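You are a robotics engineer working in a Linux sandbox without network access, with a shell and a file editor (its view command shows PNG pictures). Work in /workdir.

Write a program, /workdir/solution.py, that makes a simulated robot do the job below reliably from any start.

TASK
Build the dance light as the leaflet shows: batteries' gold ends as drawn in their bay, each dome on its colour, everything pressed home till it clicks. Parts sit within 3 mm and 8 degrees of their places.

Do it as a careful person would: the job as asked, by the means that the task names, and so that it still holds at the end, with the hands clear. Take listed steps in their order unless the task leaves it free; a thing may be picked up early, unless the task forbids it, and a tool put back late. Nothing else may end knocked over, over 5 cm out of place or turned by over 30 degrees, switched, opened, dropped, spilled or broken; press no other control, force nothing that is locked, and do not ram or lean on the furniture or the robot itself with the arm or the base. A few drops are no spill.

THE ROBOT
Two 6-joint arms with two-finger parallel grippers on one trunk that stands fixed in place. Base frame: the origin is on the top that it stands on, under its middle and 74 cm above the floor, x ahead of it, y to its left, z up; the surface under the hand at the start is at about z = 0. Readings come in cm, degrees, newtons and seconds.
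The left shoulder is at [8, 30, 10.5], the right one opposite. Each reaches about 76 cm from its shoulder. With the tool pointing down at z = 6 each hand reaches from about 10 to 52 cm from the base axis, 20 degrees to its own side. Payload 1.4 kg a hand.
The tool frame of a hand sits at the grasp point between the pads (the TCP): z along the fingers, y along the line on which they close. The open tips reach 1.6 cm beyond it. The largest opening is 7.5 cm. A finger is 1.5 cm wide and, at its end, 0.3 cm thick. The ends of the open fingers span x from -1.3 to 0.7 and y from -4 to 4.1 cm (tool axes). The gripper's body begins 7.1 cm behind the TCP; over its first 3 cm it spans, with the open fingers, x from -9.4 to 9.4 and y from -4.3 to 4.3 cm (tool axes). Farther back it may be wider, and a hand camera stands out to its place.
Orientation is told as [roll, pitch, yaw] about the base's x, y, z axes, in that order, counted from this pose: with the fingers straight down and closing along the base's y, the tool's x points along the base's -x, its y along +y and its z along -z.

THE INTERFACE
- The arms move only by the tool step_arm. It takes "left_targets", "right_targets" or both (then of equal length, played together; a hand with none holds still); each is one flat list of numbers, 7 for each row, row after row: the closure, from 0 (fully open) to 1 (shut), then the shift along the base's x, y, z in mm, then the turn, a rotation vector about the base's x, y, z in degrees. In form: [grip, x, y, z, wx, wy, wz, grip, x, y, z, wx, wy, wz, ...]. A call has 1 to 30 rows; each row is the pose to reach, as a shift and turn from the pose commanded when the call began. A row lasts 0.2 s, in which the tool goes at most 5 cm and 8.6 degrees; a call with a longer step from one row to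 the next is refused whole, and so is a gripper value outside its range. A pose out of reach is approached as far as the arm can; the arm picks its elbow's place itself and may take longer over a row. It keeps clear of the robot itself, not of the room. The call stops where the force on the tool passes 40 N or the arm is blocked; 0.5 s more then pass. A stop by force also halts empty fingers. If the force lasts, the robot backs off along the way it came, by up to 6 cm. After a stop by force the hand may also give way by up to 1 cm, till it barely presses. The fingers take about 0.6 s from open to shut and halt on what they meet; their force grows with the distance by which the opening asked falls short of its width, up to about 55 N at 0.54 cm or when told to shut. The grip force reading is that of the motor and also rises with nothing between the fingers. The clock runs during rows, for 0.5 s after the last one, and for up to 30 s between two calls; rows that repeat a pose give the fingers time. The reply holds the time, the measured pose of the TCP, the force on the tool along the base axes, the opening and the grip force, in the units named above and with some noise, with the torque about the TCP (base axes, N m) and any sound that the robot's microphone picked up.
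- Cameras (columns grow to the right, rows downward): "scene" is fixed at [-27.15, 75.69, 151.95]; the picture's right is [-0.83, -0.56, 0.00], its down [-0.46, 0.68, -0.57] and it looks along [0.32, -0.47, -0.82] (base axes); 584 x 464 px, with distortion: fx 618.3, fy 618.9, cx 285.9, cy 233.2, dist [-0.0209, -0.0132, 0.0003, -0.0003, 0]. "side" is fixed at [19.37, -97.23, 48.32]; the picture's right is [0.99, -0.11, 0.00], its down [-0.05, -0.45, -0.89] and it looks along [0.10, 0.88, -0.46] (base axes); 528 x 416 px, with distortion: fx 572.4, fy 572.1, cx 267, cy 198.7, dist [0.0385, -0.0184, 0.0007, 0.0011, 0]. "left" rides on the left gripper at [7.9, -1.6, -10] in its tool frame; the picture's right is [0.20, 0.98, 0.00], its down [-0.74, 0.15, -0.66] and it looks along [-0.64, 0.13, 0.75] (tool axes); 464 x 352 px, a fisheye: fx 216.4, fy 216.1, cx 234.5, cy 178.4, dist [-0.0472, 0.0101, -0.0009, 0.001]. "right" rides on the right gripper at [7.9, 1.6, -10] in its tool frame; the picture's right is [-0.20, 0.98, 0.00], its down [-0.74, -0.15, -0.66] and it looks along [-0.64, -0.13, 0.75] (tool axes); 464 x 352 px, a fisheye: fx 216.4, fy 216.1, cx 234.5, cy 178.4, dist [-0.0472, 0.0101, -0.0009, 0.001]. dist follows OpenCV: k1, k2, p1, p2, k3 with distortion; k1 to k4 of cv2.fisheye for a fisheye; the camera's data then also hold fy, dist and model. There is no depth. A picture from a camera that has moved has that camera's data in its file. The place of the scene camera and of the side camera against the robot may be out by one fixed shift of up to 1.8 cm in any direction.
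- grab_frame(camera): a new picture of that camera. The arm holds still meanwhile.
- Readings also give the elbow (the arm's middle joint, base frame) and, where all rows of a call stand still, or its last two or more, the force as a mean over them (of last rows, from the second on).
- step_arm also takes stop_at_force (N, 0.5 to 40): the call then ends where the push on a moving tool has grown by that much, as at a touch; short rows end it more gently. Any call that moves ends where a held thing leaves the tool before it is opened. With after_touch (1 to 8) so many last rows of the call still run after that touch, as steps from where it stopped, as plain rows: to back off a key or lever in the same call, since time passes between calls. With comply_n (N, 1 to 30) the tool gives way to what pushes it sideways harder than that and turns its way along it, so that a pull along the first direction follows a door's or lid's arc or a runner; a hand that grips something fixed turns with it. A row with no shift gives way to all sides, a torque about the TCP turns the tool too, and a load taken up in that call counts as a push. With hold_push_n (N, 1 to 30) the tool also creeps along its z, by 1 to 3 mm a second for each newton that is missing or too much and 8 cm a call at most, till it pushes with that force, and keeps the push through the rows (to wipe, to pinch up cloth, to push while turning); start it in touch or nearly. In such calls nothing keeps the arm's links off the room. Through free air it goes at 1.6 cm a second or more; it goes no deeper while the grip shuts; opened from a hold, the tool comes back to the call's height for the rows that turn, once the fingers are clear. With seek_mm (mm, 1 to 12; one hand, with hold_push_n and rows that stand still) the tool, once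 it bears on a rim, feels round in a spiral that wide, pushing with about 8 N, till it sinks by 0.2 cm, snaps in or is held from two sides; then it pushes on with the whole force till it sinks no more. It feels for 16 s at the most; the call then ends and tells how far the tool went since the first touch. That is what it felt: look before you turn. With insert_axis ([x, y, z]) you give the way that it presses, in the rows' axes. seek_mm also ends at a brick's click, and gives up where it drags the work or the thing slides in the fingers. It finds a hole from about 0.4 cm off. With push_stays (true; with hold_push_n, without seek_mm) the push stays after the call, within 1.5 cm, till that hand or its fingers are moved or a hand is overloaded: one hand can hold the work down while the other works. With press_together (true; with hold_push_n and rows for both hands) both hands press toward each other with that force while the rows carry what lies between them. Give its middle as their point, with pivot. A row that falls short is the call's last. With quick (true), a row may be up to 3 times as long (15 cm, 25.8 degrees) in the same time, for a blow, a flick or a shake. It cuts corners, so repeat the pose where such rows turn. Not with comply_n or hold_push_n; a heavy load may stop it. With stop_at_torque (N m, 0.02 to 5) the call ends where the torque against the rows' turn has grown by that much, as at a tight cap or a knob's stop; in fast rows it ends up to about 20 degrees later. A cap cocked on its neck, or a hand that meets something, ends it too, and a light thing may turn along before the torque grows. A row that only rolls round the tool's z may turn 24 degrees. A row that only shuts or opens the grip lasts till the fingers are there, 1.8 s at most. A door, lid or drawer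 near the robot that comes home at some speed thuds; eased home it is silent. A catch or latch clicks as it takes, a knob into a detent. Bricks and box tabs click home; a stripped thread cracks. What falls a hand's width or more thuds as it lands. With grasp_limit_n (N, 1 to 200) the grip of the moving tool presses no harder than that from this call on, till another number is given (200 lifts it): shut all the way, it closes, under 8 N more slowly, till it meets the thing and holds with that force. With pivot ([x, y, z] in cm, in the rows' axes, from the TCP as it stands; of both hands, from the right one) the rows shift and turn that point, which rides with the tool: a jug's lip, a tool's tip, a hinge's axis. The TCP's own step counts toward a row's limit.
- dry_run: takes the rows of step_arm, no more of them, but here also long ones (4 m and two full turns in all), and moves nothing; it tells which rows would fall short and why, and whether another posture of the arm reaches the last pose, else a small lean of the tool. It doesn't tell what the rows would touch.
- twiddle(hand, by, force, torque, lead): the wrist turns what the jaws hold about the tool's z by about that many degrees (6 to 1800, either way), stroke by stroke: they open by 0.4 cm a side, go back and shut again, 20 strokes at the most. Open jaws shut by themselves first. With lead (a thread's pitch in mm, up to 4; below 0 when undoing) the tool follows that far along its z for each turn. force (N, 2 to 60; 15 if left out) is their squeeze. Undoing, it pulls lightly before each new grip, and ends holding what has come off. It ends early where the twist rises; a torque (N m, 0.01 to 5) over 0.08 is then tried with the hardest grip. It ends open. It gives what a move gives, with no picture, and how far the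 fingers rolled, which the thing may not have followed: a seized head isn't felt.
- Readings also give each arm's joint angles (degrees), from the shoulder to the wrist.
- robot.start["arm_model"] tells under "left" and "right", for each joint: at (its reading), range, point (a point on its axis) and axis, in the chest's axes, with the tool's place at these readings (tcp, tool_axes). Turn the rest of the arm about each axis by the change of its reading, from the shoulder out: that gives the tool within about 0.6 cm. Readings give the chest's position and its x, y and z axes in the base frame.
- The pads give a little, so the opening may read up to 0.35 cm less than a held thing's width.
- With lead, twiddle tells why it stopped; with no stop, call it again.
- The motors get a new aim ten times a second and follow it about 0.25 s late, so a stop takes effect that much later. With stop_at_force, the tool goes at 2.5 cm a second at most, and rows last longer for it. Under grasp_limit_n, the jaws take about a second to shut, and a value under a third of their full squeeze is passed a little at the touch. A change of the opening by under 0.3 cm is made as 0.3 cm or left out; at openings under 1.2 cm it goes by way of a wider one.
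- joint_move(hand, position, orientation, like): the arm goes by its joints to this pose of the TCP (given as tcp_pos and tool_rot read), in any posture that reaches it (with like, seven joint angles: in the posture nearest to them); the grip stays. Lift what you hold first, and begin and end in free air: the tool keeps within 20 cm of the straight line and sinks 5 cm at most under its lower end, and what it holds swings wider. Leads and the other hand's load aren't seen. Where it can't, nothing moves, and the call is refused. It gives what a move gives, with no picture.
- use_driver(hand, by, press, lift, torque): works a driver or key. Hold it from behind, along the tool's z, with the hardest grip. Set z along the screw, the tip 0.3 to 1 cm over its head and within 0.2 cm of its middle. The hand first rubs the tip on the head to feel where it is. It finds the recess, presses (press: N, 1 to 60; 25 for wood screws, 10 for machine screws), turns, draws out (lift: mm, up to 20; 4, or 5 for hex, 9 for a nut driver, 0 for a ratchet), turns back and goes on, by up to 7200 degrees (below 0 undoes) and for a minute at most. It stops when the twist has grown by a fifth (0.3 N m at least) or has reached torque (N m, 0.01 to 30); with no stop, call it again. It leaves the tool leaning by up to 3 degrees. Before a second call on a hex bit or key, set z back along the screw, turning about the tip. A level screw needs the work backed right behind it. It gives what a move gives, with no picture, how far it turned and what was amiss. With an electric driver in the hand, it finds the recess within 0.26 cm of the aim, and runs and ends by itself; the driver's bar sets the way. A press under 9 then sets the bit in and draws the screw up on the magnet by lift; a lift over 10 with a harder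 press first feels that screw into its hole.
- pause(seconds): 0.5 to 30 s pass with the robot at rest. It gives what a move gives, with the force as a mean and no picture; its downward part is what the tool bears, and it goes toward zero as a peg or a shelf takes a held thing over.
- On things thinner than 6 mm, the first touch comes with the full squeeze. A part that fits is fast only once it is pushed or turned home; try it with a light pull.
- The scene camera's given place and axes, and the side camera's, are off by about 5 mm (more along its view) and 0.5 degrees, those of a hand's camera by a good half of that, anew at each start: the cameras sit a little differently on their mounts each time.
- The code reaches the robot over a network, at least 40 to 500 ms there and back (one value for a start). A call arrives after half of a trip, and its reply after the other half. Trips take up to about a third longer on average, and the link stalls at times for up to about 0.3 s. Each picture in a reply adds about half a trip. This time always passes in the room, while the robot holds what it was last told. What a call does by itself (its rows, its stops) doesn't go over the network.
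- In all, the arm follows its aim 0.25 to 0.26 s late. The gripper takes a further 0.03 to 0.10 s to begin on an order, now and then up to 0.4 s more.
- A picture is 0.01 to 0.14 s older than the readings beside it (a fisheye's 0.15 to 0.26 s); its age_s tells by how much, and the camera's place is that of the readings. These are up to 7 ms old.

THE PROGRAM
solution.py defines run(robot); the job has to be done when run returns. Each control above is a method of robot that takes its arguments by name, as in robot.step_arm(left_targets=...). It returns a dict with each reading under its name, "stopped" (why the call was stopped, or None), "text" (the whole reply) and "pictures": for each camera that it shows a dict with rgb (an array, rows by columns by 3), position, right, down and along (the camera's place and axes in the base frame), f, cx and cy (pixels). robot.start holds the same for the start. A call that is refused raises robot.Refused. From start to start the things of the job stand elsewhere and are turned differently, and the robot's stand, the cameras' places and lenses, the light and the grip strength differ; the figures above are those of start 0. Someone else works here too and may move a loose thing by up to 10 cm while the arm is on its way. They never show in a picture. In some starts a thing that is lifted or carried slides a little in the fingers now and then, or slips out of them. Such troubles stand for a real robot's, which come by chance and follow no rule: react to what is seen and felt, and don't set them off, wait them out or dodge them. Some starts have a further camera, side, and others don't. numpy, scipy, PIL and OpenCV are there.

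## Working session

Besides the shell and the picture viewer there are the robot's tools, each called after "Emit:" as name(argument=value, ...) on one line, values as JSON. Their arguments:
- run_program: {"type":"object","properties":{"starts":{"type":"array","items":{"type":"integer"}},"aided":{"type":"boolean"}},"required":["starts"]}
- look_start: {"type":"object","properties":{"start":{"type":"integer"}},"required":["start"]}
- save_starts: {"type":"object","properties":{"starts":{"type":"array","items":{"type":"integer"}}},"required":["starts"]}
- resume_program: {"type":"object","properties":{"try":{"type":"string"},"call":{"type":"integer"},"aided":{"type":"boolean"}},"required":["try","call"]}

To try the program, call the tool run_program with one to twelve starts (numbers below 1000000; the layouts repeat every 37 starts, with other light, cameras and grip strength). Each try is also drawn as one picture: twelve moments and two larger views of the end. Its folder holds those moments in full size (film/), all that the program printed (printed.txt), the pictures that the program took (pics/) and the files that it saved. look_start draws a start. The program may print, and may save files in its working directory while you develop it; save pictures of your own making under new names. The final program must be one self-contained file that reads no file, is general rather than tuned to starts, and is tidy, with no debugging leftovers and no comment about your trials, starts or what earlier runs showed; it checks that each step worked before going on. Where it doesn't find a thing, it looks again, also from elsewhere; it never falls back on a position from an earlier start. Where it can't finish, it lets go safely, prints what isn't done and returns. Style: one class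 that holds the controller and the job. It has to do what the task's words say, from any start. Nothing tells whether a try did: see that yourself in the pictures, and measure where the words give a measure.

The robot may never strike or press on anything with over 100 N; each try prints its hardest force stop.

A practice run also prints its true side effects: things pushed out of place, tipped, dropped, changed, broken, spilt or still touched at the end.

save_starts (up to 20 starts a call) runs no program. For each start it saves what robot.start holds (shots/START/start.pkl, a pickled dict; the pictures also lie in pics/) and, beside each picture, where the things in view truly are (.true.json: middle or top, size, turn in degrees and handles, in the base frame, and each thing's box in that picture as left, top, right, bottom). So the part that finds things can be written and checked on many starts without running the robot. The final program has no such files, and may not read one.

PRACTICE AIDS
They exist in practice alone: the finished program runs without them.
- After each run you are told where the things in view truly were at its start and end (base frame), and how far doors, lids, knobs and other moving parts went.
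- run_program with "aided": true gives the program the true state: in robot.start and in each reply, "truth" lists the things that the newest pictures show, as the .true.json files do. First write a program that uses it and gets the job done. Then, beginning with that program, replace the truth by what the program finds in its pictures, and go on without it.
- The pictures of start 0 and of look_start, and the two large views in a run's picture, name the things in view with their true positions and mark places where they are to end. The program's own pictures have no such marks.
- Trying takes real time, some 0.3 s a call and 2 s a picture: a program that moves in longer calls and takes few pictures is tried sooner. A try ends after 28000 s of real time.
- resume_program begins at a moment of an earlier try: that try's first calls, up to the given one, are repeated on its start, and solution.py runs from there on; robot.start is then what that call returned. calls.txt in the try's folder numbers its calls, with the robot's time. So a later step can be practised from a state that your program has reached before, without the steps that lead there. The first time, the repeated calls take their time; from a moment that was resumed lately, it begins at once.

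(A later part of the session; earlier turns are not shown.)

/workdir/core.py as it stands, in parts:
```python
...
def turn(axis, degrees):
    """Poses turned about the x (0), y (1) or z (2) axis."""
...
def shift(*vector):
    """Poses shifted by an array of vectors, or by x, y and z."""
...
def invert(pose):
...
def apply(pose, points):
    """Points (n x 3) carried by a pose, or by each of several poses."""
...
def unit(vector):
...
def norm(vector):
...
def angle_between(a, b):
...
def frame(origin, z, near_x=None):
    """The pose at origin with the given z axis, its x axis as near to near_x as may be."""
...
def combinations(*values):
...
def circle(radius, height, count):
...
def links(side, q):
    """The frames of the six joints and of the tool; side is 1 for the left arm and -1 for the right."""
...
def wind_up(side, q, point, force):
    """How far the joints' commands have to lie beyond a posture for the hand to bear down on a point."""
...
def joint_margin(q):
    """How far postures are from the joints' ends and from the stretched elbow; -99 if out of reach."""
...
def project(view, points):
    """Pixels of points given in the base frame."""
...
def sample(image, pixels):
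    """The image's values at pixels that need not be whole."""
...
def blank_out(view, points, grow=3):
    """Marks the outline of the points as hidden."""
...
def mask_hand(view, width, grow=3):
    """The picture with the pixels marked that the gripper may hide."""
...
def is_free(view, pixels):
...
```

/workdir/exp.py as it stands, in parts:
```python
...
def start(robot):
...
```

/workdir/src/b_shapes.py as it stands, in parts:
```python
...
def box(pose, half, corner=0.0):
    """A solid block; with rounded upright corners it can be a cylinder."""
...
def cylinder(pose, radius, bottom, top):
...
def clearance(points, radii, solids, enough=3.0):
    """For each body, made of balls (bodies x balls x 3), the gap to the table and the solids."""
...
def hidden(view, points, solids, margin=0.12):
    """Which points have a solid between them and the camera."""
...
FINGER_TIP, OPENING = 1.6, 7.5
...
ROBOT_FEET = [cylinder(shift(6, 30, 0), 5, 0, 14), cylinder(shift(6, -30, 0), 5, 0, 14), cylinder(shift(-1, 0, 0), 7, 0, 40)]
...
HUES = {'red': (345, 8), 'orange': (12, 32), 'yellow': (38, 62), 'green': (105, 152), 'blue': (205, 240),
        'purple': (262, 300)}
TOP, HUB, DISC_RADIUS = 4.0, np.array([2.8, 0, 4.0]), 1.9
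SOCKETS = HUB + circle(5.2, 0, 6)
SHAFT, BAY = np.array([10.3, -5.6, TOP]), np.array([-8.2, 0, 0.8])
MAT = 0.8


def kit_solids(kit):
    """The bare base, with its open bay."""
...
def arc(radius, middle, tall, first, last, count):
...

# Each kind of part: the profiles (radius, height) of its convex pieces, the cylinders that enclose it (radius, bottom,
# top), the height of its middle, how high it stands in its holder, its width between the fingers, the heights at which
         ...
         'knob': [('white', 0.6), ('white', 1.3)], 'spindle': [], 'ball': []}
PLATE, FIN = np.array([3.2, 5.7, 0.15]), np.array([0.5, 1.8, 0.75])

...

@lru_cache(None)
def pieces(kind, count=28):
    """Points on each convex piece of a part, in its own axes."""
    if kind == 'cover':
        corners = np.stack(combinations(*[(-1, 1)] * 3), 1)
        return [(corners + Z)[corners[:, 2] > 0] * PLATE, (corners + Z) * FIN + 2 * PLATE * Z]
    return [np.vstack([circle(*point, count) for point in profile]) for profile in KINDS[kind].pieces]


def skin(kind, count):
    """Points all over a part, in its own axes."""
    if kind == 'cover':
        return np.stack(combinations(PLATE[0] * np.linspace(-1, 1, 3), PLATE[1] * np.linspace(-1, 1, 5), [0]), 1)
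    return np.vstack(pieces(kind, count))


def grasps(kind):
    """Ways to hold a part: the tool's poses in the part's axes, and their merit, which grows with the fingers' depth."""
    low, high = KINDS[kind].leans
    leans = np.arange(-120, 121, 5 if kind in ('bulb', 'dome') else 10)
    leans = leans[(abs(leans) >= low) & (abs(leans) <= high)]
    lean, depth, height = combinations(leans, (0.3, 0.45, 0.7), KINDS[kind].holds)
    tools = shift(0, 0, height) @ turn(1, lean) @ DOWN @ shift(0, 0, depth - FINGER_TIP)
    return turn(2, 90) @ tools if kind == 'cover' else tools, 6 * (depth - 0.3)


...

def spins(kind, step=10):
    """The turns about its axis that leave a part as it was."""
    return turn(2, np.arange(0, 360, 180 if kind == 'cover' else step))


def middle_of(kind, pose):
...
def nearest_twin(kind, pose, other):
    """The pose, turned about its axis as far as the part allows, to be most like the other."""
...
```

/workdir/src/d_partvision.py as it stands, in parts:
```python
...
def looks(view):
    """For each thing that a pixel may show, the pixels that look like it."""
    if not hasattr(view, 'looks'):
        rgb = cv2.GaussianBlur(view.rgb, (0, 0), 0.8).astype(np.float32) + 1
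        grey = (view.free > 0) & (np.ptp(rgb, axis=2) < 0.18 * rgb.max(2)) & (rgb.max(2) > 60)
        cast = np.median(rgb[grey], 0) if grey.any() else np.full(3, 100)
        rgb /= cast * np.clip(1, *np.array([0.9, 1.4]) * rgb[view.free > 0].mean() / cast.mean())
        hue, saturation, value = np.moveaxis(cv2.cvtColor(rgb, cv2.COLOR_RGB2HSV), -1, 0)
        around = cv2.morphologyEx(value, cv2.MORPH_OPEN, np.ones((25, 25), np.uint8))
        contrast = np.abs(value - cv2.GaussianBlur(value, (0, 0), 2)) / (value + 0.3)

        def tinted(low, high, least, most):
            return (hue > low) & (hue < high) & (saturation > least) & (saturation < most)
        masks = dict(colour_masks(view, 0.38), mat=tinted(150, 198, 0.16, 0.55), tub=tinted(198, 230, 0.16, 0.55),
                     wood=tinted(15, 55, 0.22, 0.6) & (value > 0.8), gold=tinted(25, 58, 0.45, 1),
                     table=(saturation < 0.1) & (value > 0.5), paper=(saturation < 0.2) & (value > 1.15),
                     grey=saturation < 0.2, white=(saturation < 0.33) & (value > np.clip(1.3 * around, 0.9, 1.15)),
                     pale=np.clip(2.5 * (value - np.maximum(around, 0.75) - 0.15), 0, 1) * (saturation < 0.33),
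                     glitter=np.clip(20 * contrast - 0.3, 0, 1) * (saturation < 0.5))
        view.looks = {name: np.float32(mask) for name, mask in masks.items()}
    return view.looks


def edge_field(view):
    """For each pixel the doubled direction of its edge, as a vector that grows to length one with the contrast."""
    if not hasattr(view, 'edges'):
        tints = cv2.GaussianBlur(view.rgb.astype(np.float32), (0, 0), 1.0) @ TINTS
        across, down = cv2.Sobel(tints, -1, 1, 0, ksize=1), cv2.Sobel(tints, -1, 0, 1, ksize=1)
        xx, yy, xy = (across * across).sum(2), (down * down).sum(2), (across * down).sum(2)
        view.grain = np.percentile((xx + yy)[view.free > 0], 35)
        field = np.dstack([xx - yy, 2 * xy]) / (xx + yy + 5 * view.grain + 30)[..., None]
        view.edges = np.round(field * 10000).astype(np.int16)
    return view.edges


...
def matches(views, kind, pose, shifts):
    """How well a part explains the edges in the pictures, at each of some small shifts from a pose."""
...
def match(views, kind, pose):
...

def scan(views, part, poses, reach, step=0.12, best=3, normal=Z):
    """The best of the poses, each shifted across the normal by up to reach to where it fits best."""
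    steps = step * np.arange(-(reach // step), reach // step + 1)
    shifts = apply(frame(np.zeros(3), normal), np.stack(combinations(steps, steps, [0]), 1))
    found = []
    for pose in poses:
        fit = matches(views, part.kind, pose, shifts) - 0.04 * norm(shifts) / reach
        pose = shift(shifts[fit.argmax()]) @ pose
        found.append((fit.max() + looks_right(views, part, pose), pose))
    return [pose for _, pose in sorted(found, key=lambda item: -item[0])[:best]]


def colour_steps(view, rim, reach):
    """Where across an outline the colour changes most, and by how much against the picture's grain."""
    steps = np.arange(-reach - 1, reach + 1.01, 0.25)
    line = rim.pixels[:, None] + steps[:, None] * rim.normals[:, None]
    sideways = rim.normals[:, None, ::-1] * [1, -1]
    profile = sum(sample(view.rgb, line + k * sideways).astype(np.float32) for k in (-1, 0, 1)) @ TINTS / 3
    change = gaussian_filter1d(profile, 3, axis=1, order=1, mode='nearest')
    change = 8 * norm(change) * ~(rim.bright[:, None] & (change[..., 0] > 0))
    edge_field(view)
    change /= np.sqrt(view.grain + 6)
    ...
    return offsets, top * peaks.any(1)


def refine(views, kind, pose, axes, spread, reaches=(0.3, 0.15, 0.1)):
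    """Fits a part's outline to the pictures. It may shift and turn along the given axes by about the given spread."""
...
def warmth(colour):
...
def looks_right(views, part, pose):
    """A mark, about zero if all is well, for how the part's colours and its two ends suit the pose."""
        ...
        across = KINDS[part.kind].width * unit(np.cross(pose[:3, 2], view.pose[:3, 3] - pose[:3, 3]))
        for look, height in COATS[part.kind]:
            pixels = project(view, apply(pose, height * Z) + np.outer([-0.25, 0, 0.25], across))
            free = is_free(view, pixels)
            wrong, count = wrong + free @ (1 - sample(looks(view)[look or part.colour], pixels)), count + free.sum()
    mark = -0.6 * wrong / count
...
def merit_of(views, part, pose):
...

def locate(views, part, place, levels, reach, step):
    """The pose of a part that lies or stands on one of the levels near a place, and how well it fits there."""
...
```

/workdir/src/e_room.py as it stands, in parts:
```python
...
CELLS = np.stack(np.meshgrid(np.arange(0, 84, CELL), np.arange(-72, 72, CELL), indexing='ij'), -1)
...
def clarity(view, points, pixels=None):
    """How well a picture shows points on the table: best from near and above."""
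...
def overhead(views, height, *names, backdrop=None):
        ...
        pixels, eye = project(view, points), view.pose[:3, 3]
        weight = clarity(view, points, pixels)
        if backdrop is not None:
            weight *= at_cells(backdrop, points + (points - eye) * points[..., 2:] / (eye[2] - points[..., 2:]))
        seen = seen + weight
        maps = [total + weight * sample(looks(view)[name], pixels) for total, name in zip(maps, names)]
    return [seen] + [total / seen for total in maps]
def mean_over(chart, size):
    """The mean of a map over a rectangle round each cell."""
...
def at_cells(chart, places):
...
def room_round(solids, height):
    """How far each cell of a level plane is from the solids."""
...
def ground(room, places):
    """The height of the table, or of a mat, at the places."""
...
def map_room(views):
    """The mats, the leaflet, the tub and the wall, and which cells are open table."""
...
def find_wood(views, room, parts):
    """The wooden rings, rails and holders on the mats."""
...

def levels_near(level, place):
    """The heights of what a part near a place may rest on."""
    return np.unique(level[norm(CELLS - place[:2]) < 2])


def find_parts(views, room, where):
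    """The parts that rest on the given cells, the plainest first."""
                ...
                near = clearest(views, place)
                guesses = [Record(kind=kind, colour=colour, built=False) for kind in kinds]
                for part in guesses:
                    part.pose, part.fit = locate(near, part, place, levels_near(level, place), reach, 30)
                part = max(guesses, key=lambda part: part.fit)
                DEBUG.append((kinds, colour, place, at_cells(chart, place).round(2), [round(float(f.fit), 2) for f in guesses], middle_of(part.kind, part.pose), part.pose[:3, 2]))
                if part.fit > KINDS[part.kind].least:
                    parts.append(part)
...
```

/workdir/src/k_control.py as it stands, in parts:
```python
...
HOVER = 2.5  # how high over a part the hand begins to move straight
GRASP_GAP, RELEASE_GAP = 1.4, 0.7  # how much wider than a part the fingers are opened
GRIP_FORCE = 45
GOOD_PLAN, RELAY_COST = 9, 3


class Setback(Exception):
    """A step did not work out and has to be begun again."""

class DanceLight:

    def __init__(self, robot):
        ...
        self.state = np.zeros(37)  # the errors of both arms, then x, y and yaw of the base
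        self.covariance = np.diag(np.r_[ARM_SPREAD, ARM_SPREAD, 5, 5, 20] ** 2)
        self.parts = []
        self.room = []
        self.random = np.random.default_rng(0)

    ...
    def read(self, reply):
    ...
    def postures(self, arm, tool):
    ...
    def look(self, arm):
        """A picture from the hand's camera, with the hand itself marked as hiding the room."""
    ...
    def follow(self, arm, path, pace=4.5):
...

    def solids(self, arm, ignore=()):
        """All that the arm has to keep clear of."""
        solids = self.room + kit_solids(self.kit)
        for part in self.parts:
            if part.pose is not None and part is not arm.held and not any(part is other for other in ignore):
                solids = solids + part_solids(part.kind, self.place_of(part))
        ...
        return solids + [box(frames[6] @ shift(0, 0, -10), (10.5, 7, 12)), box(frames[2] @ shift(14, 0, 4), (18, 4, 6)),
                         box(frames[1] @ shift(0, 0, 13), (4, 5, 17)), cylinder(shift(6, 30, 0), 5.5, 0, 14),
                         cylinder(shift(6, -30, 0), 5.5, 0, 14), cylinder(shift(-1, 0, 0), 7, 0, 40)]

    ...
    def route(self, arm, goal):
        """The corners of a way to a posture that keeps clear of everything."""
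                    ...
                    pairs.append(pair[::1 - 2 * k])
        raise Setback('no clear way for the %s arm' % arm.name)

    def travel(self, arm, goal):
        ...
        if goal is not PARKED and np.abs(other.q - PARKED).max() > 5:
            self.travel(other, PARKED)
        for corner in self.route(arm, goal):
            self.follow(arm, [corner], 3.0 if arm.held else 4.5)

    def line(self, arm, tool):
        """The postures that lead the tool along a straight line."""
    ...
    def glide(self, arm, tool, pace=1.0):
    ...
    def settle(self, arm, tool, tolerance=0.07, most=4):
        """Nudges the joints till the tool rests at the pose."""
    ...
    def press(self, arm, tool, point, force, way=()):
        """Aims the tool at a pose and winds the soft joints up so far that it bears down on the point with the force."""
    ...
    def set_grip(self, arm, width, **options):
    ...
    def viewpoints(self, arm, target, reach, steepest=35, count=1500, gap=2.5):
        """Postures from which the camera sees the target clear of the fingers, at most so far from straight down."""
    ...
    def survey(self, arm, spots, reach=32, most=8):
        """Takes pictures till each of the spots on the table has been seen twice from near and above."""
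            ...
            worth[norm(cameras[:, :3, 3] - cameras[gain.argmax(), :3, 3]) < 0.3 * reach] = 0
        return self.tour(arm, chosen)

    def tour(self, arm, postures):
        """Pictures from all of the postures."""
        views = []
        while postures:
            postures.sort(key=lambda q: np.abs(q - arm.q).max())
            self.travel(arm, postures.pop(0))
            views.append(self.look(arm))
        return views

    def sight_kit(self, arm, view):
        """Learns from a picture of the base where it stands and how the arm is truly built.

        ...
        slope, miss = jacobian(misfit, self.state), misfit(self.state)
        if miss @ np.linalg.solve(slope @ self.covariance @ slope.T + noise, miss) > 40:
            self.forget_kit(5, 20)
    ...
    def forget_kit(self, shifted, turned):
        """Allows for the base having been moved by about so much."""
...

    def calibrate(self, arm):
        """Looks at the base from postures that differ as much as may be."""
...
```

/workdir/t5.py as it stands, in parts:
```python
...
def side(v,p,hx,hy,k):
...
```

```bash
cd /workdir && python3 - <<'E'
p='src/b_shapes.py'; s=open(p).read()
old=s[s.index("# Each kind of part:"):s.index("PLATE, FIN =")]
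new='''# What is known of each kind of part:
#   pieces  the profiles (radius, height) of its convex pieces
#   blocks  the cylinders (radius, bottom, top) that enclose it
#   coat    how it looks at some heights; None stands for its own colour
#   least   how well it has to fit the pictures to count as found
#   middle  the height of its middle, width its thickness there, stands its own height when upright in its holder
#   grips   where to hold it: width, heights, how far the fingertips pass the axis, and the hand's least and most lean
#   clear   how high over its seat it is clear of the base, rim how high it stays if it misses its hole
#   catch   how far off it still finds its hole
DEPTHS = (0.3, 0.45, 0.7)
KINDS = {
    'battery': Record(pieces=[[(1.3, -2.5), (1.3, 2.2)], [(0.35, 2.2), (0.35, 2.5)]], blocks=[(1.3, -2.5, 2.5)],
                      coat=[('gold', 1.2), ('gold', 1.7), ('grey', -0.4), ('grey', -1.6)], least=0.35,
                      middle=0.0, width=2.6, stands=2.5, grips=[(2.6, (0,), DEPTHS, 60, 120)],
                      clear=3.2, rim=1.2, catch=0.25),
    'cover': Record(coat=[('grey', 0.3)], least=0.42, middle=0.3, width=1.2, stands=0,
                    grips=[(1.2, (1.1,), DEPTHS, 0, 40)], clear=0.4, rim=0.4, catch=0.2),
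    'bulb': Record(pieces=[[(0.7, 0)] + arc(0.7, 1.2, 0.7, 0, 90, 6), [(0.27, -0.6), (0.27, 0)]],
                   blocks=[(0.3, -0.6, 0), (0.7, 0, 1.8)], coat=[('white', 0.35), ('white', 0.9), ('white', 1.4)], least=0.35,
                   middle=0.9, width=1.4, stands=0.75, grips=[(1.4, (0.8,), DEPTHS, 0, 110)],
                   clear=0.65, rim=0.6, catch=0.12),
    'dome': Record(pieces=[[(1.4, 0)] + arc(1.4, 2.1, 1.3, 0, 90, 7)], blocks=[(1.4, 0, 2.7), (1.05, 2.7, 3.4)],
                   coat=[(None, 0.8), (None, 1.7), (None, 2.6)], least=0.45,
                   middle=1.6, width=2.8, stands=0, grips=[(2.8, (1.6,), DEPTHS, 0, 110)],
                   clear=2.6, rim=0.6, catch=0.14),
    'knob': Record(pieces=[[(1.0, 0), (1.0, 1.8)]], blocks=[(1.0, 0, 1.8)], coat=[('white', 0.6), ('white', 1.3)], least=0.5,
                   middle=0.9, width=2.0, stands=0, grips=[(2.0, (1.1,), DEPTHS, 0, 110)],
                   clear=1.0, rim=1.0, catch=0.12),
    'spindle': Record(pieces=[[(0.6, 0.3), (0.6, 5.1)], [(0.9, 0), (0.9, 0.3)], [(0.38, 5.1), (0.38, 6.35)],
                              [(0.38, -1.2), (0.38, 0)]], blocks=[(0.9, 0, 0.3), (0.6, -1.2, 6.35)], coat=[], least=0.28,
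                      middle=2.6, width=1.2, stands=1.2, grips=[(1.2, (2.0, 3.0), DEPTHS, 0, 110)],
                      clear=1.2, rim=1.2, catch=0.1),
    'ball': Record(pieces=[arc(3.75, 0, 3.75, -90, 90, 15), [(1.0, 3.6), (1.0, 5.7)], [(0.8, -4.1), (0.8, -3.6)]],
                   blocks=[(3.75, -1.4, 1.4), (3.2, -2.6, 2.6), (2.3, -3.3, 3.3), (1.0, -4.1, 5.7)], coat=[], least=0.28,
                   middle=0.0, width=7.5, stands=4.5, grips=[(2.0, (4.9,), DEPTHS, 0, 105), (7.4, (0,), (-0.5,), 0, 110)],
                   clear=1.3, rim=1.2, catch=0.1),
}
'''
s=s.replace(old,new)
old=s[s.index("def grasps(kind)"):s.index("def spins(")]
new='''@lru_cache(None)
def grips(kind):
    """The ways to hold a part: for each width the tool's poses in the part's axes, and their merit."""
    found = []
    for width, heights, depths, least, most in KINDS[kind].grips:
        leans = np.arange(-120, 121, 5 if kind in ('bulb', 'dome') else 10)
        lean, depth, height = combinations(leans[(abs(leans) >= least) & (abs(leans) <= most)], depths, heights)
        holds = shift(0, 0, height) @ turn(1, lean) @ DOWN @ shift(0, 0, depth - FINGER_TIP)
        found.append(Record(width=width, holds=turn(2, 90 * (kind == 'cover')) @ holds, merit=6 * (depth - 0.3),
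                            heights=height))
    return found


def resting_poses(kind, step, tips=(0,)):
    """The ways in which a part stands and lies on a level plane, with its middle over the origin, or is tipped there."""
    if kind == 'cover':
        return turn(2, np.arange(0, 180, step / 2))
    tilt, height = {'ball': (120, 3.75), 'spindle': (93.5, 0.75)}.get(kind, (90, KINDS[kind].width / 2))
    yaw, tip = combinations(np.arange(0, 360, step), tips)
    lying = turn(2, yaw) @ shift(0, 0, height + abs(tip) / 150) @ turn(1, tilt + tip) @ shift(0, 0, -KINDS[kind].middle)
    return np.concatenate([[shift(0, 0, KINDS[kind].stands)], lying])


'''
s=s.replace(old,new)
s=s.replace("def spins(kind, step=10)","def spins(kind, step=12)").replace("SHAFT, BAY = np.array([10.3, -5.6, TOP]), np.array([-8.2, 0, 0.8])","SHAFT, BAY = np.array([10.3, -5.6, TOP]), np.array([-8.15, 0, 0.8])")
s=s.replace("MAT = 0.8\n","MAT = 0.8\nKIT_SIZE = np.array([12, 7.5, TOP])\n")
open(p,'w').write(s)

p='src/d_partvision.py'; s=open(p).read()
s=s.replace("COATS[part.kind]","KINDS[part.kind].coat")
s=s.replace("view.looks = {name: np.float32(mask) for name, mask in masks.items()}","view.looks = {name: np.uint8(mask * 255.0) for name, mask in masks.items()}")
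s=s.replace('''def edge_field(view)''','''def look_at(view, name, pixels):
    """From 0 to 1: how much the pixels have the named look."""
    return sample(looks(view)[name], pixels) * np.float32(1 / 255)


def edge_field(view)''',1)
s=s.replace("sample(looks(view)[look or part.colour], pixels)","look_at(view, look or part.colour, pixels)")
old=s[s.index("def scan("):s.index("def colour_steps")]
new='''def scan(views, part, poses, reach, step, normal=Z, caution=0.04):
    """The poses, each shifted across the normal by up to reach to where it fits best; the best first."""
    steps = step * np.arange(-(reach // step), reach // step + 1)
    shifts = apply(frame(np.zeros(3), normal), np.stack(combinations(steps, steps, [0]), 1))
    found = []
    for pose in poses:
        fit = matches(views, part.kind, pose, shifts) - caution * norm(shifts) / reach
        pose = shift(shifts[fit.argmax()]) @ pose
        found.append((fit.max() + looks_right(views, part, pose), pose))
    return [pose for _, pose in sorted(found, key=lambda item: -item[0])]


'''
s=s.replace(old,new)
old=s[s.index("def locate("):]
new='''def locate(views, part, place, levels, reach, step, tips=(0,)):
    """Finds how a part rests on one of the levels near a place.

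    Gives the pose, how well it fits, and by how much that is better than with the part turned quite otherwise.
    """
    kind, rivals = part.kind, []
    poses = (shift(*place[:2], levels)[:, None] @ resting_poses(kind, step, tips)).reshape(-1, 4, 4)
    for pose in scan(views, part, poses, reach, max(0.12, reach / 12)):
        if len(rivals) < 4 and all(angle_between(pose[:3, 2], other[:3, 2]) + 60 * abs(pose[2, 3] - other[2, 3]) > 40
                                   for other in rivals):
            rivals.append(pose)
    poses = [refine(views, kind, pose, shift(middle_of(kind, pose)), [0.2, 0.2, 0.1, 0.5, 0.5, 10], (0.2, 0.15, 0.1))
             for pose in rivals]
    merits = np.array([merit_of(views, part, pose) for pose in poses])
    pose = poses[merits.argmax()]
    others = angle_between(np.array(poses)[:, :3, 2], pose[:3, 2]) > 50
    return pose, merits.max(), merits.max() - merits[others].max(initial=0)


def locate_closely(views, part, levels):
    """As locate, near where the part is thought to be; it may also lean on something."""
    kind, place = part.kind, middle_of(part.kind, part.pose)
    pose, fit, lead = locate(views, part, place, levels, 1.2, 15)
    if fit < 0.7 and kind in ('bulb', 'dome', 'battery', 'ball'):
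        pose, fit, lead = max((pose, fit, lead), locate(views, part, place, levels, 1.2, 20, (-24, 24)),
                              key=lambda found: found[1] - 0.06 * (found[0] is not pose))
    leaning = refine(views, kind, pose, shift(middle_of(kind, pose)), [0.3, 0.3, 0.3, 12, 12, 12], (0.3, 0.2, 0.15, 0.1))
    gain = merit_of(views, part, leaning) - fit
    return (leaning, fit + gain, lead) if gain > 0.06 else (pose, fit, lead)
'''
s=s.replace(old,new); open(p,'w').write(s)

p='src/e_room.py'; s=open(p).read()
s=s.replace("total + weight * sample(looks(view)[name], pixels)","total + weight * look_at(view, name, pixels)")
s=s.replace("        weight = clarity(view, points, pixels)\n","        weight = np.float32(clarity(view, points, pixels))\n")
s=s.replace("""                    part.pose, part.fit = locate(near, part, place, levels_near(level, place), reach, 30)
                part = max(guesses, key=lambda part: part.fit)""","""                    part.pose, part.fit, _ = locate(near, part, place, levels_near(room, place), reach, 30)
                part = max(guesses, key=lambda part: part.fit - 0.14 * (part.kind == 'knob'))""")
s=s.replace("""                if part.fit > KINDS[part.kind].least:""","""                part.fit -= 0.12 * (part.kind == 'spindle' and part.pose[2, 2] < 0.5)
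                if part.fit > KINDS[part.kind].least:""")
s=s.replace('''def levels_near(level, place):
    """The heights of what a part near a place may rest on."""
    return np.unique(level[norm(CELLS - place[:2]) < 2])''','''def levels_near(room, place):
    """The heights of what a part near a place may rest on."""
    return np.unique(ground(room, place[:2] + circle(2, 0, 8)[:, :2]))''')
s=s.replace("def find_parts(views, room, where):","def find_parts(views, room, where):").replace("Record(kind=kind, colour=colour, built=False)","Record(kind=kind, colour=colour, seat=None, built=False)")
s+='''

def gold_side(views, kit, seat):
    """Above zero if the battery drawn on the bay's floor at a seat has its gold end toward the base's y."""
    total = 0
    for sign in (1, -1):
        points = apply(kit, np.stack(combinations(BAY[0] + np.array([-0.5, 0, 0.5]), seat + sign * np.array([0.9, 1.3, 1.7]),
                                                  [BAY[2]]), 1))
        colours = [sample(view.rgb, project(view, points))[is_free(view, project(view, points))
                                                           & ~hidden(view, points, kit_solids(kit))] for view in views]
        if sum(map(len, colours)) < 6:
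            return 0
        total += sign * warmth(np.vstack(colours).mean(0))
    return total
'''
open(p,'w').write(s)

p='src/k_control.py'; s=open(p).read()
s=s.replace("GOOD_PLAN, RELAY_COST = 9, 3\n","""RELAY_COST = 2.5  # how much better a way home by way of the table has to be than the direct one
ATTEMPTS = 8
WANTED = {'battery': 2, 'bulb': 6}
# Till the room has been seen, the hands stay high and no farther ahead than they are at the start.
UNSEEN_ROOM = Record(solids=[box(shift(63, 0, 15), (15, 70, 15)), box(shift(30, 0, 4), (25, 70, 5))])
""")
s=s.replace("""        self.covariance = np.diag(np.r_[ARM_SPREAD, ARM_SPREAD, 5, 5, 20] ** 2)
        self.parts = []
        self.room = []
""","""        self.state[34] = 30
        self.covariance = np.diag(np.r_[ARM_SPREAD, ARM_SPREAD, 0.1, 0.1, 0.1] ** 2)
        self.room, self.wood, self.parts = UNSEEN_ROOM, [], []
        self.mistakes = []  # the parts that a closer look did not bear out
""")
s=s.replace("""        solids = self.room + kit_solids(self.kit)
        for part in self.parts:
            if part.pose is not None and part is not arm.held and not any(part is other for other in ignore):""","""        solids = self.room.solids + self.wood + kit_solids(self.kit) + ROBOT_FEET
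        for part in self.parts:
            if part is not arm.held and part is not ignore:""").replace("ignore=()","ignore=None")
s=s.replace("""                         box(frames[1] @ shift(0, 0, 13), (4, 5, 17)), cylinder(shift(6, 30, 0), 5.5, 0, 14),
                         cylinder(shift(6, -30, 0), 5.5, 0, 14), cylinder(shift(-1, 0, 0), 7, 0, 40)]""","""                         box(frames[1] @ shift(0, 0, 13), (4, 5, 17))]""")
s=s.replace("""            self.travel(other, PARKED)
        for corner in self.route(arm, goal):
            self.follow(arm, [corner], 3.0 if arm.held else 4.5)
""","""            self.park(other)
        for corner in self.route(arm, goal):
            self.follow(arm, [corner], 3.0 if arm.held else 4.5)

    def park(self, arm):
        \"\"\"Takes the arm out of the way; the move by joints there makes sure of what the arm is commanded.\"\"\"
        self.travel(arm, PARKED)
        tool = links(arm.side, PARKED)[6]
        self.read(self.robot.joint_move(hand=arm.name, position=tool[:3, 3].tolist(), like=np.insert(PARKED, 2, 0).tolist(),
                                        orientation=Rotation.from_matrix((tool @ DOWN)[:3, :3]).as_euler('xyz', True).tolist()))
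        arm.command = PARKED.copy()
""")
s=s.replace("""        if miss @ np.linalg.solve(slope @ self.covariance @ slope.T + noise, miss) > 40:""","""        if miss @ np.linalg.solve(slope @ self.covariance @ slope.T + noise, miss) > 40 or self.covariance[36, 36] > 99:""")
s=s.replace("np.r_[ARM_SPREAD, ARM_SPREAD, 0.1, 0.1, 0.1]","np.r_[ARM_SPREAD, ARM_SPREAD, 5, 5, 20]")
old=s[s.index("    def calibrate(self"):]
new='''    def find_base(self, arm):
        """Looks for the base from above, first where it is thought to be and then round about."""
        hub = apply(self.kit, HUB)
        for target in np.vstack([hub, hub, hub + circle(12, 0, 5), [(25, y, TOP) for y in (0, 25, -25)]]):
            choices = self.viewpoints(arm, target, 26 if arm.held is None else 30)
            if len(choices):
                self.travel(arm, choices[np.abs(choices - arm.q).max(1).argmin()])
                if self.sight_kit(arm, self.look(arm)) is not None:
                    return
        raise Setback('the base is not to be seen')

    def calibrate(self, arm):
        """Looks at the base from postures that differ as much as may be."""
        self.find_base(arm)
        hub = apply(self.kit, HUB)
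        choices = np.vstack([self.viewpoints(arm, hub, reach, 50) for reach in (15, 20, 25)])
        chosen = [arm.q]
        for _ in range(7):
            apart = norm((choices[:, None] - chosen) * [1, 1, 1, 1, 1, 0.7]).min(1)
            chosen.append(choices[apart.argmax()])
        for view in self.tour(arm, chosen[1:]):
            self.sight_kit(arm, view)

    def take_stock(self, reach):
        """Looks over the whole table to learn what stands where."""
        spots = np.stack(combinations(np.arange(10, 70, 3.0), np.arange(-63, 64, 3.0), [0]), 1)
        if self.room is not UNSEEN_ROOM:
            spots = spots[at_cells(self.room.open, spots) > 0.5]
        views = []
        for arm in self.arms:
            far = norm(spots[:, :2] - [6, 30 * arm.side])
            views += self.survey(arm, spots[(spots[:, 1] * arm.side > -3) & (far > 7) & (far < 63)], reach, int(8200 / reach ** 2))
            self.find_base(arm)
        self.park(arm)
        for view in views:
            blank_out(view, apply(self.kit, KIT_SIZE * np.stack(combinations((-1, 0, 1), (-1, 0, 1), (0, 1)), 1)), 1)
        if self.room is UNSEEN_ROOM:
            self.room = map_room(views) or UNSEEN_ROOM
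            if self.room is UNSEEN_ROOM:
                raise Setback('the mats and the leaflet are not to be seen')
        found = find_parts(views, self.room, room_round([box(self.kit, KIT_SIZE)], 1) > 0)
        self.parts = [part for part in self.parts if part.built]
        for part in sorted(found, key=self.doubt):
            if len(self.like(part)) < WANTED.get(part.kind, 1):
                self.parts.append(part)
        self.wood = find_wood(views, self.room, [part for part in self.parts if not part.built])
        self.note('stock', [(part.kind, part.colour, round(part.fit, 2), middle_of(part.kind, part.pose)) for part in self.parts if not part.built])

    def like(self, sort):
        """The known parts of the same kind and colour."""
        return [part for part in self.parts if (part.kind, part.colour) == (sort.kind, sort.colour)]

    def doubt(self, part):
        """Low for a part that fits the pictures well and is not where one was wrongly seen before."""
        return 0.2 * sum(other.kind == part.kind and norm((other.pose - part.pose)[:3, 3]) < 2 for other in self.mistakes) - part.fit

    def note(self, *what):
        pass
'''
s=s.replace(old,new)
old=s[s.index("    def tour(self"):s.index("    def sight_kit")]
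new='''    def tour(self, arm, postures):
        """Yields a picture from each of the postures that the arm can get to."""
        while postures:
            postures.sort(key=lambda q: np.abs(q - arm.q).max())
            try:
                self.travel(arm, postures.pop(0))
            except NoWay:
                continue
            yield self.look(arm)

'''
s=s.replace(old,new).replace("return self.tour(arm, chosen)","return list(self.tour(arm, chosen))")
s=s.replace("raise Setback('no clear way","raise NoWay('no clear way").replace('''class DanceLight:
''','''class NoWay(Setback):
    """The arm cannot get to where it is wanted."""


class DanceLight:
''')
open(p,'w').write(s)
E
cat > src/m_plan.py <<'E'
    # ---- planning

    def place_of(self, part):
        return self.kit @ part.seat if part.built else part.pose

    def rate(self, arm, part, tools, width, goal=None):
        """How good each pose of the tool is for taking or leaving a part, or for pressing it home at a goal."""
        shape, tools = tools.shape[:-2], tools.reshape(-1, 4, 4)
        score = np.full(len(tools), -np.inf)
        slant = angle_between(tools[:, :3, :3] @ arm.seat[:3, 3], Z)
        able = np.flatnonzero((tools[:, 2, 2] < 0.35) & (np.abs(tools[:, 2, 1]) < 0.55) & ((slant < 62) | (goal is None)))
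        q = self.postures(arm, tools[able])
        able, q = able[joint_margin(q) > 2], q[joint_margin(q) > 2]
        margin = np.minimum(joint_margin(q), joint_margin(self.postures(arm, shift(0, 0, HOVER) @ tools[able])))
        if len(able):
            gap = self.gap(arm, q, min(width, OPENING), ignore=part, load=False)
            ease = 6 * np.minimum(gap, 0.4) + np.minimum(gap, 1.5) + 20 * np.minimum(gap - 0.05, 0)
            ease += np.minimum(margin, 12) / 6 - 8 * np.abs(tools[able, 2, 1])
            ease -= np.maximum(65 - q[:, 2], 0) / (20 if goal is None else 7)
            if goal is not None:
                wound = wind_up(arm.side, q, goal[:3, 3], 22)
                ease -= np.abs(wound).max(1) / 12 + np.maximum(np.abs(wound).max(1) - MOST_WIND_UP, 0) / 2
                ease -= np.maximum(slant[able] - 40, 0) / 8 + 20 * (joint_margin(q + wound) < 0)
            score[able] = np.where((gap > -0.25) & (margin > 1), ease, -np.inf)
        return score.reshape(shape)

    def options(self, arm, part, pose, holds, width, home=False):
        """For each way to hold the part at a pose, the best pose of the tool and its score."""
        level = pose if part.kind == 'cover' else frame(pose[:3, 3], pose[:3, 2])
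        tools = level @ spins(part.kind) @ holds[:, None]
        scores = self.rate(arm, part, tools, width + (RELEASE_GAP if home else GRASP_GAP), pose if home else None)
        return tools[np.arange(len(holds)), scores.argmax(1)], scores.max(1)

    def ends(self, part, pose, arms, home=False):
        """The options of each arm and grip for one end of a part's way."""
        return {(arm.name, k): self.options(arm, part, pose, grip.holds, grip.width, home)
                for arm in arms for k, grip in enumerate(grips(part.kind))}

    def carry(self, part, starts, finishes):
        """The best way to carry a part in one grasp, from the options at both ends."""
        plans = []
        for (name, k), (takes, taking) in starts.items():
            grip, (leaves, leaving) = grips(part.kind)[k], finishes[name, k]
            best = (taking + leaving + grip.merit).argmax()
            plans.append(Record(arm=self.arms[name == 'right'], width=grip.width, height=grip.heights[best], rest=None,
                                take=takes[best], leave=leaves[best], taking=taking[best],
                                score=taking[best] + leaving[best] + grip.merit[best]))
        return max(plans, key=lambda plan: plan.score)

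    def free_spots(self, part):
        """Places with room all round on the table or a mat."""
        places = np.stack(combinations(np.arange(12, 48, 2.0), np.arange(-50, 51, 2.0)), 1)
        spots = np.c_[places, ground(self.room, places)]
        size = 7 if part.kind in ('ball', 'cover', 'spindle') else 4.5
        around = spots[:, None] + np.vstack([circle(size, 0, 12), circle(size / 2, 0, 7), circle(0, 0, 1)])
        even = (ground(self.room, around) == spots[:, 2:]) & (at_cells(mean_over(self.room.open, (9, 9)), around) > 0.7)
        return spots[even.all(1) & (clearance(around + 0.5 * Z, 0.0, self.solids(self.arms[0], part)) > 0.45)]

    def rests(self, part, homes):
        """Poses in which to put a part down, with how well it can be carried home from each; the best first."""
        spots, resting = self.random.permutation(self.free_spots(part))[:50], resting_poses(part.kind, 30)
        if KINDS[part.kind].stands:
            resting = resting[1:]
        elif part.kind != 'cover':
            resting = np.concatenate([resting[1:], turn(2, np.arange(0, 180, 30))])
        poses = (shift(spots)[:, None] @ resting).reshape(-1, 4, 4)
        worth = np.full(len(poses), -np.inf)
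        for (name, k), (_, leaving) in homes.items():
            grip = grips(part.kind)[k]
            usable = [hold for hold in np.argsort(-leaving - grip.merit)[:40] if np.isfinite(leaving[hold])][::2]
            if usable:
                tools = poses[:, None, None] @ turn(2, [0, 180]) @ grip.holds[usable, None]
                scores = self.rate(self.arms[name == 'right'], part, tools, grip.width + GRASP_GAP).max(2)
                worth = np.maximum(worth, (scores + (leaving + grip.merit)[usable]).max(1))
        return [(worth[k], poses[k]) for k in np.argsort(-worth) if np.isfinite(worth[k])]

    def plan(self, part, arms):
        """How to carry a part home, or else to a rest from where that is easier."""
        starts, homes = self.ends(part, part.pose, arms), self.ends(part, self.kit @ part.seat, self.arms, True)
        best = self.carry(part, starts, homes)
        ideal = max((leaving + grips(part.kind)[k].merit).max() for (_, k), (_, leaving) in homes.items())
        if best.score < ideal + 4 - RELAY_COST:
            rests = self.rests(part, homes)
            for worth, pose in rests[:8] + rests[8:300:12]:
                if worth - RELAY_COST > best.score + 0.3:
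                    plan = self.carry(part, starts, self.ends(part, pose, arms))
                    plan.rest, plan.score = pose, min(plan.score + 1 - min(plan.taking, 0), worth) - RELAY_COST
                    best = max(best, plan, key=lambda plan: plan.score)
        if not np.isfinite(best.score):
            raise Setback('there is no way to take the %s' % part.kind)
        return best

    def easiest(self, steps):
        """Of the steps that may come next and the loose parts for them, the pair that is easiest to do."""
        pairs = [(step, part) for step in steps for part in self.like(step) if not part.built]
        if len(pairs) < 2:
            return pairs[0] if pairs else None
        starts = {id(part): part for _, part in pairs}
        starts = {key: self.ends(part, part.pose, self.arms) for key, part in starts.items()}
        homes = {id(step): self.ends(step, self.kit @ step.seat, self.arms, True) for step in steps}
        return max(pairs, key=lambda pair: max(self.carry(pair[1], starts[id(pair[1])], homes[id(pair[0])]).score, -9)
                   - 3 * pair[0].attempts)
E
cat > src/n_handle.py <<'E'
    # ---- handling a part

    def inspect(self, arm, part):
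        """Looks closely at a loose part, from as many sides as it takes to be sure how it lies."""
        middle, views = middle_of(part.kind, part.pose), []
        reach = 22 if part.kind in ('ball', 'cover') else 16
        choices = np.vstack([self.viewpoints(arm, middle, reach + more, 48, 2000, 1.5) for more in (0, 5, 11)])
        sights = (self.tool(arm, choices) @ arm.seat)[:, :3, 3] - middle
        cost, apart, fit = 2 * angle_between(sights, Z) + 10 * norm(sights), np.full(len(choices), 45.0), -1
        for _ in range(min(5, len(choices))):
            best = (cost + np.abs(choices - arm.q).max(1) - 7 * np.minimum(apart, 35 + 5 * len(views))).argmin()
            apart = np.minimum(apart, angle_between(sights, sights[best]))
            views += self.tour(arm, [choices[best]])
            if len(views) >= 2 + (part.kind in ('knob', 'ball', 'spindle')):
                pose, fit, lead = locate_closely(views, part, levels_near(self.room, middle))
                self.note('inspect', len(views), middle_of(part.kind, pose) - middle, pose[:3, 2], fit, lead)
                if fit > KINDS[part.kind].least + 0.2 and lead > 0.1 or fit < KINDS[part.kind].least - 0.15 or len(views) > 3:
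                    break
        if fit < KINDS[part.kind].least:
            self.mistakes.append(part)
            self.parts = [other for other in self.parts if other is not part]
            raise Setback('the %s is not where it was seen' % part.kind)
        part.pose = pose

    def resight(self, views, part, pose, axes, reach, spread):
        """Where a part is, and how well it fits there, going by pictures that are all taken from about one side."""
        rough = scan(views, part, [pose], reach, 0.08, middle_of(part.kind, pose) - views[-1].pose[:3, 3], 0.25 * reach)[0]
        pose = refine(views, part.kind, rough, shift((rough - pose)[:3, 3]) @ axes, spread, (0.15, 0.1, 0.1))
        return pose, match(views, part.kind, pose)

    def pick(self, part, plan):
        arm, middle = plan.arm, middle_of(part.kind, part.pose)
        self.set_grip(arm, plan.width + GRASP_GAP)
        self.travel(arm, self.postures(arm, shift(0, 0, HOVER) @ plan.take))
        view = mask_hand(self.look(arm), arm.width + 0.2, 0)
        pose, fit = self.resight([view], part, part.pose, shift(middle), 0.6, [0.15, 0.15, 0.1, 0.5, 0.5, 1.5])
        self.note('hover', middle_of(part.kind, pose) - middle, fit, looks_right([view], part, pose))
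        if fit + looks_right([view], part, pose) < -0.05:
            raise Setback('the %s is no longer under the hand' % part.kind)
        take = plan.take
        if fit > 0.35:
            take, part.pose = pose @ invert(part.pose) @ take, pose
        self.glide(arm, shift(0, 0, 0.7) @ take)
        self.glide(arm, take, 0.25)
        self.settle(arm, take, 0.12, 2)
        self.set_grip(arm, 0, grasp_limit_n=GRIP_FORCE)
        grasp = invert(self.tool(arm)) @ part.pose
        pinch = apply(grasp, plan.height * Z)
        arm.held, part.width, part.pinch, part.grasp = part, plan.width, pinch * [1, 0, 1], shift(0, -pinch[1], 0) @ grasp
        self.note('shut', arm.width, pinch)
        if not self.is_held(arm):
            self.let_go(arm)
            raise Setback('the fingers missed the %s' % part.kind)
        self.glide(arm, shift(0, 0, HOVER + 0.5) @ take)

    def is_held(self, arm):
        return -0.42 < arm.width - arm.held.width < 0.12

    def see_held(self, arm, views):
        """Learns from pictures how the part sits in the fingers."""
        part, tool = arm.held, self.tool(arm)
        if not self.is_held(arm):
            raise Setback('the %s has slipped' % part.kind)
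        views = [mask_hand(view, arm.width + 0.3, 0) for view in views]
        for view in views:
            view.pose, view.plain = tool @ invert(view.tool) @ view.pose, False
        before = tool @ part.grasp
        pose, fit = self.resight(views, part, before, tool @ shift(part.pinch), 0.6, [0.1, 0.1, 0.1, 1, 2, 1])
        part.grasp = invert(tool) @ pose
        self.note('held', middle_of(part.kind, pose) - middle_of(part.kind, before),
                  angle_between(pose[:3, 2], before[:3, 2]), fit, arm.width)

    def holding_at(self, arm, goal, like):
        """The tool's pose, near another, that puts the held part at a goal."""
        part = arm.held
        return nearest_twin(part.kind, goal, like @ part.grasp) @ invert(part.grasp)

    def bring_over(self, arm, leave):
        """Holds the part over its seat and looks at both; gives the seat's pose and the tool's pose there."""
        part = arm.held
        for _ in range(3):
            goal = self.kit @ part.seat
            above = shift(0, 0, KINDS[part.kind].clear + 1.5) @ self.holding_at(arm, goal, leave)
            aside = shift(2.5 * unit(self.kit[:3, :3] @ (HUB - part.seat[:3, 3] + 0.1 * X) * [1, 1, 0]) + 1.5 * Z) @ above
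            q = self.postures(arm, np.array([aside, shift(0, 0, 1.5) @ above, above]))
            q = q[joint_margin(q) > 0]
            if not len(q):
                raise NoWay('the place of the %s is out of reach' % part.kind)
            self.travel(arm, q[np.minimum(self.gap(arm, q), 1.0).argmax()])
            self.forget_kit(0.05, 0.15)
            views = [self.look(arm)]
            kit = self.sight_kit(arm, views[0])
            if kit is None and self.sight_kit_roughly(views[0]) is False:
                self.find_base(arm)
            if norm((self.kit @ part.seat - goal)[:3, 3]) < 1:
                self.glide(arm, above)
                views.append(self.look(arm))
                kit = next(kit for kit in (self.sight_kit(arm, views[1]), kit, self.kit) if kit is not None)
                self.see_held(arm, views)
                return kit @ part.seat, self.holding_at(arm, kit @ part.seat, leave)
            (leave,), (score,) = self.options(arm, part, self.kit @ part.seat, invert(part.grasp)[None], part.width, True)
            if not score > -3:
                break
        raise Setback('the base has moved')

    def peck(self, arm, goal, tool):
        """Feels for the hole, always where it most likely is, and presses the part home there; True if it clicks."""
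        part, kind = arm.held, KINDS[arm.held.kind]
        steps = np.arange(-0.72, 0.73, 0.04)
        holes = np.stack(combinations(steps, steps, steps[::2]), 1).reshape(len(steps) ** 2, -1, 3)
        sight = unit(tool[:3, :3] @ arm.seat[:3, 3] + tool[:3, 3] - goal[:3, 3])
        doubt = 0.08 ** 2 * np.eye(3) + 0.17 ** 2 * np.outer(sight, sight) + 0.08 ** 2 * np.outer(Z, Z)
        belief = (1 + (holes @ np.linalg.inv(doubt) * holes).sum(-1) / 4) ** -3.5
        places, depths = holes[:, 0] * [1, 1, 0], holes[0, :, 2]
        nearness = np.exp(-(norm(places[:, None] - places) / kind.catch) ** 2 / 2)
        bias, presses, self.sounds = np.zeros(3), 0, ''

        def miss():
            return (self.tool(arm) @ part.grasp - goal)[:3, 3]

        def likely(height):
            return (1 + (height / 0.1) ** 2 / 3) ** -2
        self.glide(arm, shift(0, 0, kind.clear + 0.4) @ tool, 0.4)
        for count in range(14):
            aim = places[(nearness @ belief.sum(1)).argmax()] + Z * np.average(depths, weights=belief.sum(0))
            hover = shift(aim - bias + (kind.rim + (0.25 if count else 0.4)) * Z) @ tool
            if count:
                self.glide(arm, shift(miss() * [1, 1, 0] + (aim[2] + kind.rim + 0.3) * Z) @ tool, 0.3)
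            self.glide(arm, hover, 0.3)
            self.settle(arm, hover, 0.08, 2)
            self.press(arm, shift(aim - bias) @ tool, goal[:3, 3], 2,
                       self.line(arm, shift(aim - bias + (kind.rim - 0.2) * Z) @ tool))
            touch = miss()
            bias += 0.5 * (touch - aim) * [1, 1, 0]
            inside = 0.9 * np.exp(-(norm(places - touch * [1, 1, 0]) / (1.2 * kind.catch)) ** 3)[:, None]
            sunk = belief * inside * likely(touch[2] - depths - 0.08)
            stuck = belief * (1 - inside) * (likely(touch[2] - depths - kind.rim + 0.08) + 0.003)
            chance = sunk.sum() / (sunk + stuck).sum()
            self.note('peck', aim, touch, arm.force[2], chance)
            if 'snap' not in self.sounds and (touch[2] < -0.9 or not self.is_held(arm)):
                break
            if chance > 0.12 or 'snap' in self.sounds:
                seated = shift(touch * [1, 1, 0] + min(touch[2], aim[2]) * Z) @ tool
                for force in (18, 25) if chance > 0.6 else (18,):
                    if 'snap' not in self.sounds:
                        self.press(arm, seated, goal[:3, 3], force)
                        self.note('press', force, miss(), arm.force, self.sounds, self.reply['stopped'])
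                self.press(arm, shift(touch) @ tool, goal[:3, 3], 0)
                if 'snap' in self.sounds:
                    return True
                sunk, presses = 0.1 * sunk, presses + 1
            belief = (sunk + stuck) / (sunk + stuck).sum()
            if presses > 2:
                break
        self.glide(arm, shift(miss() * [1, 1, 0] + (kind.clear + 1.5) * Z) @ tool, 0.5)
        return False

    def insert(self, part, plan):
        for _ in range(2):
            if self.peck(plan.arm, *self.bring_over(plan.arm, plan.leave)):
                part.built = True
                return self.let_go(plan.arm)
        raise Setback('the %s did not click home' % part.kind)

    def lay_down(self, arm, rest, leave):
        part = arm.held
        tool, middle = self.holding_at(arm, rest, leave), middle_of(part.kind, rest)
        self.travel(arm, self.postures(arm, shift(0, 0, HOVER) @ tool))
        self.glide(arm, shift(0, 0, 0.5) @ tool)
        self.press(arm, tool, middle, 2)
        self.press(arm, self.tool(arm), middle, 0)
        part.pose = shift((self.tool(arm) - tool)[:3, 3] * [1, 1, 0]) @ rest
        self.let_go(arm)

    def put_aside(self, arm):
        """Lays down what the hand holds, where it can well be taken again."""
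        part = arm.held
        for _, rest in self.rests(part, self.ends(part, self.kit @ part.seat, self.arms, True)):
            (leave,), (score,) = self.options(arm, part, rest, invert(part.grasp)[None], part.width)
            if score > 0:
                return self.lay_down(arm, rest, leave)
        raise Setback('there is no place for the %s' % part.kind)

    def let_go(self, arm):
        self.set_grip(arm, arm.held.width + RELEASE_GAP)
        arm.held = None
        self.glide(arm, shift(0, 0, 1) @ self.tool(arm), 0.4)
        self.glide(arm, shift(0, 0, HOVER) @ self.tool(arm))

    def build_in(self, part):
        """Brings a loose part home, by way of a better place on the table if need be."""
        for _ in range(4):
            plan = self.plan(part, self.arms)
            pose = part.pose
            self.inspect(plan.arm, part)
            if angle_between(pose[:3, 2], part.pose[:3, 2]) > 40 and self.plan(part, self.arms).arm is not plan.arm:
                continue
            plan = self.plan(part, [plan.arm])
            self.note('plan', plan.arm.name, plan.rest is None or plan.rest[:3, 3], plan.score, plan.width, plan.take[:3, 2], plan.leave[:3, 2],
                      self.postures(plan.arm, plan.leave))
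            self.pick(part, plan)
            if plan.rest is None:
                return self.insert(part, plan)
            self.lay_down(plan.arm, plan.rest, plan.leave)
        raise Setback('the %s could not be brought into a good grasp' % part.kind)
E
cat > src/p_job.py <<'E'
    # ---- the job

    def get_ready(self):
        for arm in self.arms:
            self.follow(arm, [PARKED])
        for arm in self.arms:
            self.calibrate(arm)

    def battery_seats(self):
        """The poses of the batteries, as they are drawn on the floor of their bay."""
        arm, views = self.arms[int(apply(self.kit, BAY)[1] < 0)], []
        for _ in range(4):
            choices = self.viewpoints(arm, apply(self.kit, BAY), 20, 20, 3000)
            views += self.tour(arm, list(choices[:1]))
            if views and self.sight_kit(arm, views[-1]) is not None:
                sides = [gold_side(views[-1:], self.kit, seat) for seat in BATTERY_SEATS]
                self.note('gold', sides)
                if np.abs(sides).min() > 0.12:
                    return [frame([BAY[0], seat, 2.1], side * Y) for seat, side in zip(BATTERY_SEATS, sides)]
        raise Setback('the drawing in the battery bay cannot be made out')

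    def recover(self):
        """Frees the hands after a setback and takes the arms out of the way."""
        for arm in self.arms:
            if arm.held:
                self.set_grip(arm, 0)
                if self.is_held(arm):
                    self.put_aside(arm)
                else:
                    self.parts = [part for part in self.parts if part is not arm.held]
                    self.let_go(arm)
        for arm in sorted(self.arms, key=lambda arm: -np.abs(arm.q - PARKED).max()):
            self.park(arm)

    def persist(self, action):
        """Tries an action till it has worked."""
        for attempt in range(ATTEMPTS):
            try:
                if attempt:
                    self.recover()
                return action()
            except (Setback, self.robot.Refused) as setback:
                print('Setback: %s' % setback)
        raise Setback('gave up')

    def do_one(self, steps):
        """Does one of the steps that may come next."""
        if len([part for part in self.parts if part.kind == steps[0].kind and not part.built]) < len(steps):
            self.surveys += 1
            self.take_stock(32 if self.surveys % 2 else 27)
        pair = self.easiest(steps)
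        if pair is None:
            raise Setback('no %s is to be found' % steps[0].kind)
        step, part = pair
        self.note('=====', step.kind, step.colour, step.seat[:3, 3], part.pose[:3, 3])
        step.attempts, part.seat = step.attempts + 1, step.seat
        try:
            self.build_in(part)
        finally:
            step.done = part.built

    def build(self):
        """Does the steps of the leaflet in their order; within a stage the order is free."""
        def stage(kind, seats, colours=(None,) * 6):
            return [Record(kind=kind, colour=colour, seat=seat, attempts=0, done=False) for seat, colour in zip(seats, colours)]
        stages = [stage('battery', [None, None]), stage('cover', [shift(BAY[0], 0, 3.6)]),
                  stage('bulb', shift(SOCKETS + 0.6 * Z)), stage('dome', shift(SOCKETS), HUES), stage('knob', [shift(SHAFT)]),
                  stage('spindle', [shift(HUB + 1.2 * Z)]), stage('ball', [shift(HUB + 10.3 * Z)])]
        try:
            self.persist(self.get_ready)
            for step, seat in zip(stages[0], self.persist(self.battery_seats)):
                step.seat = seat
            for steps in stages:
                while not all(step.done for step in steps):
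                    self.persist(lambda: steps and self.do_one([step for step in steps if not step.done]))
        except Setback:
            pass
        self.stand_clear()
        left = [' '.join(filter(None, (step.colour, step.kind))) for steps in stages for step in steps if not step.done]
        print('Not done: ' + ', '.join(left) if left else 'The dance light is built.')

    def stand_clear(self):
        """Ends with empty hands, away from the work."""
        try:
            self.persist(self.recover)
        except Setback:
            for arm in self.arms:
                self.set_grip(arm, OPENING)


def run(robot):
    DanceLight(robot).build()
E
```

```text
(no output)
```

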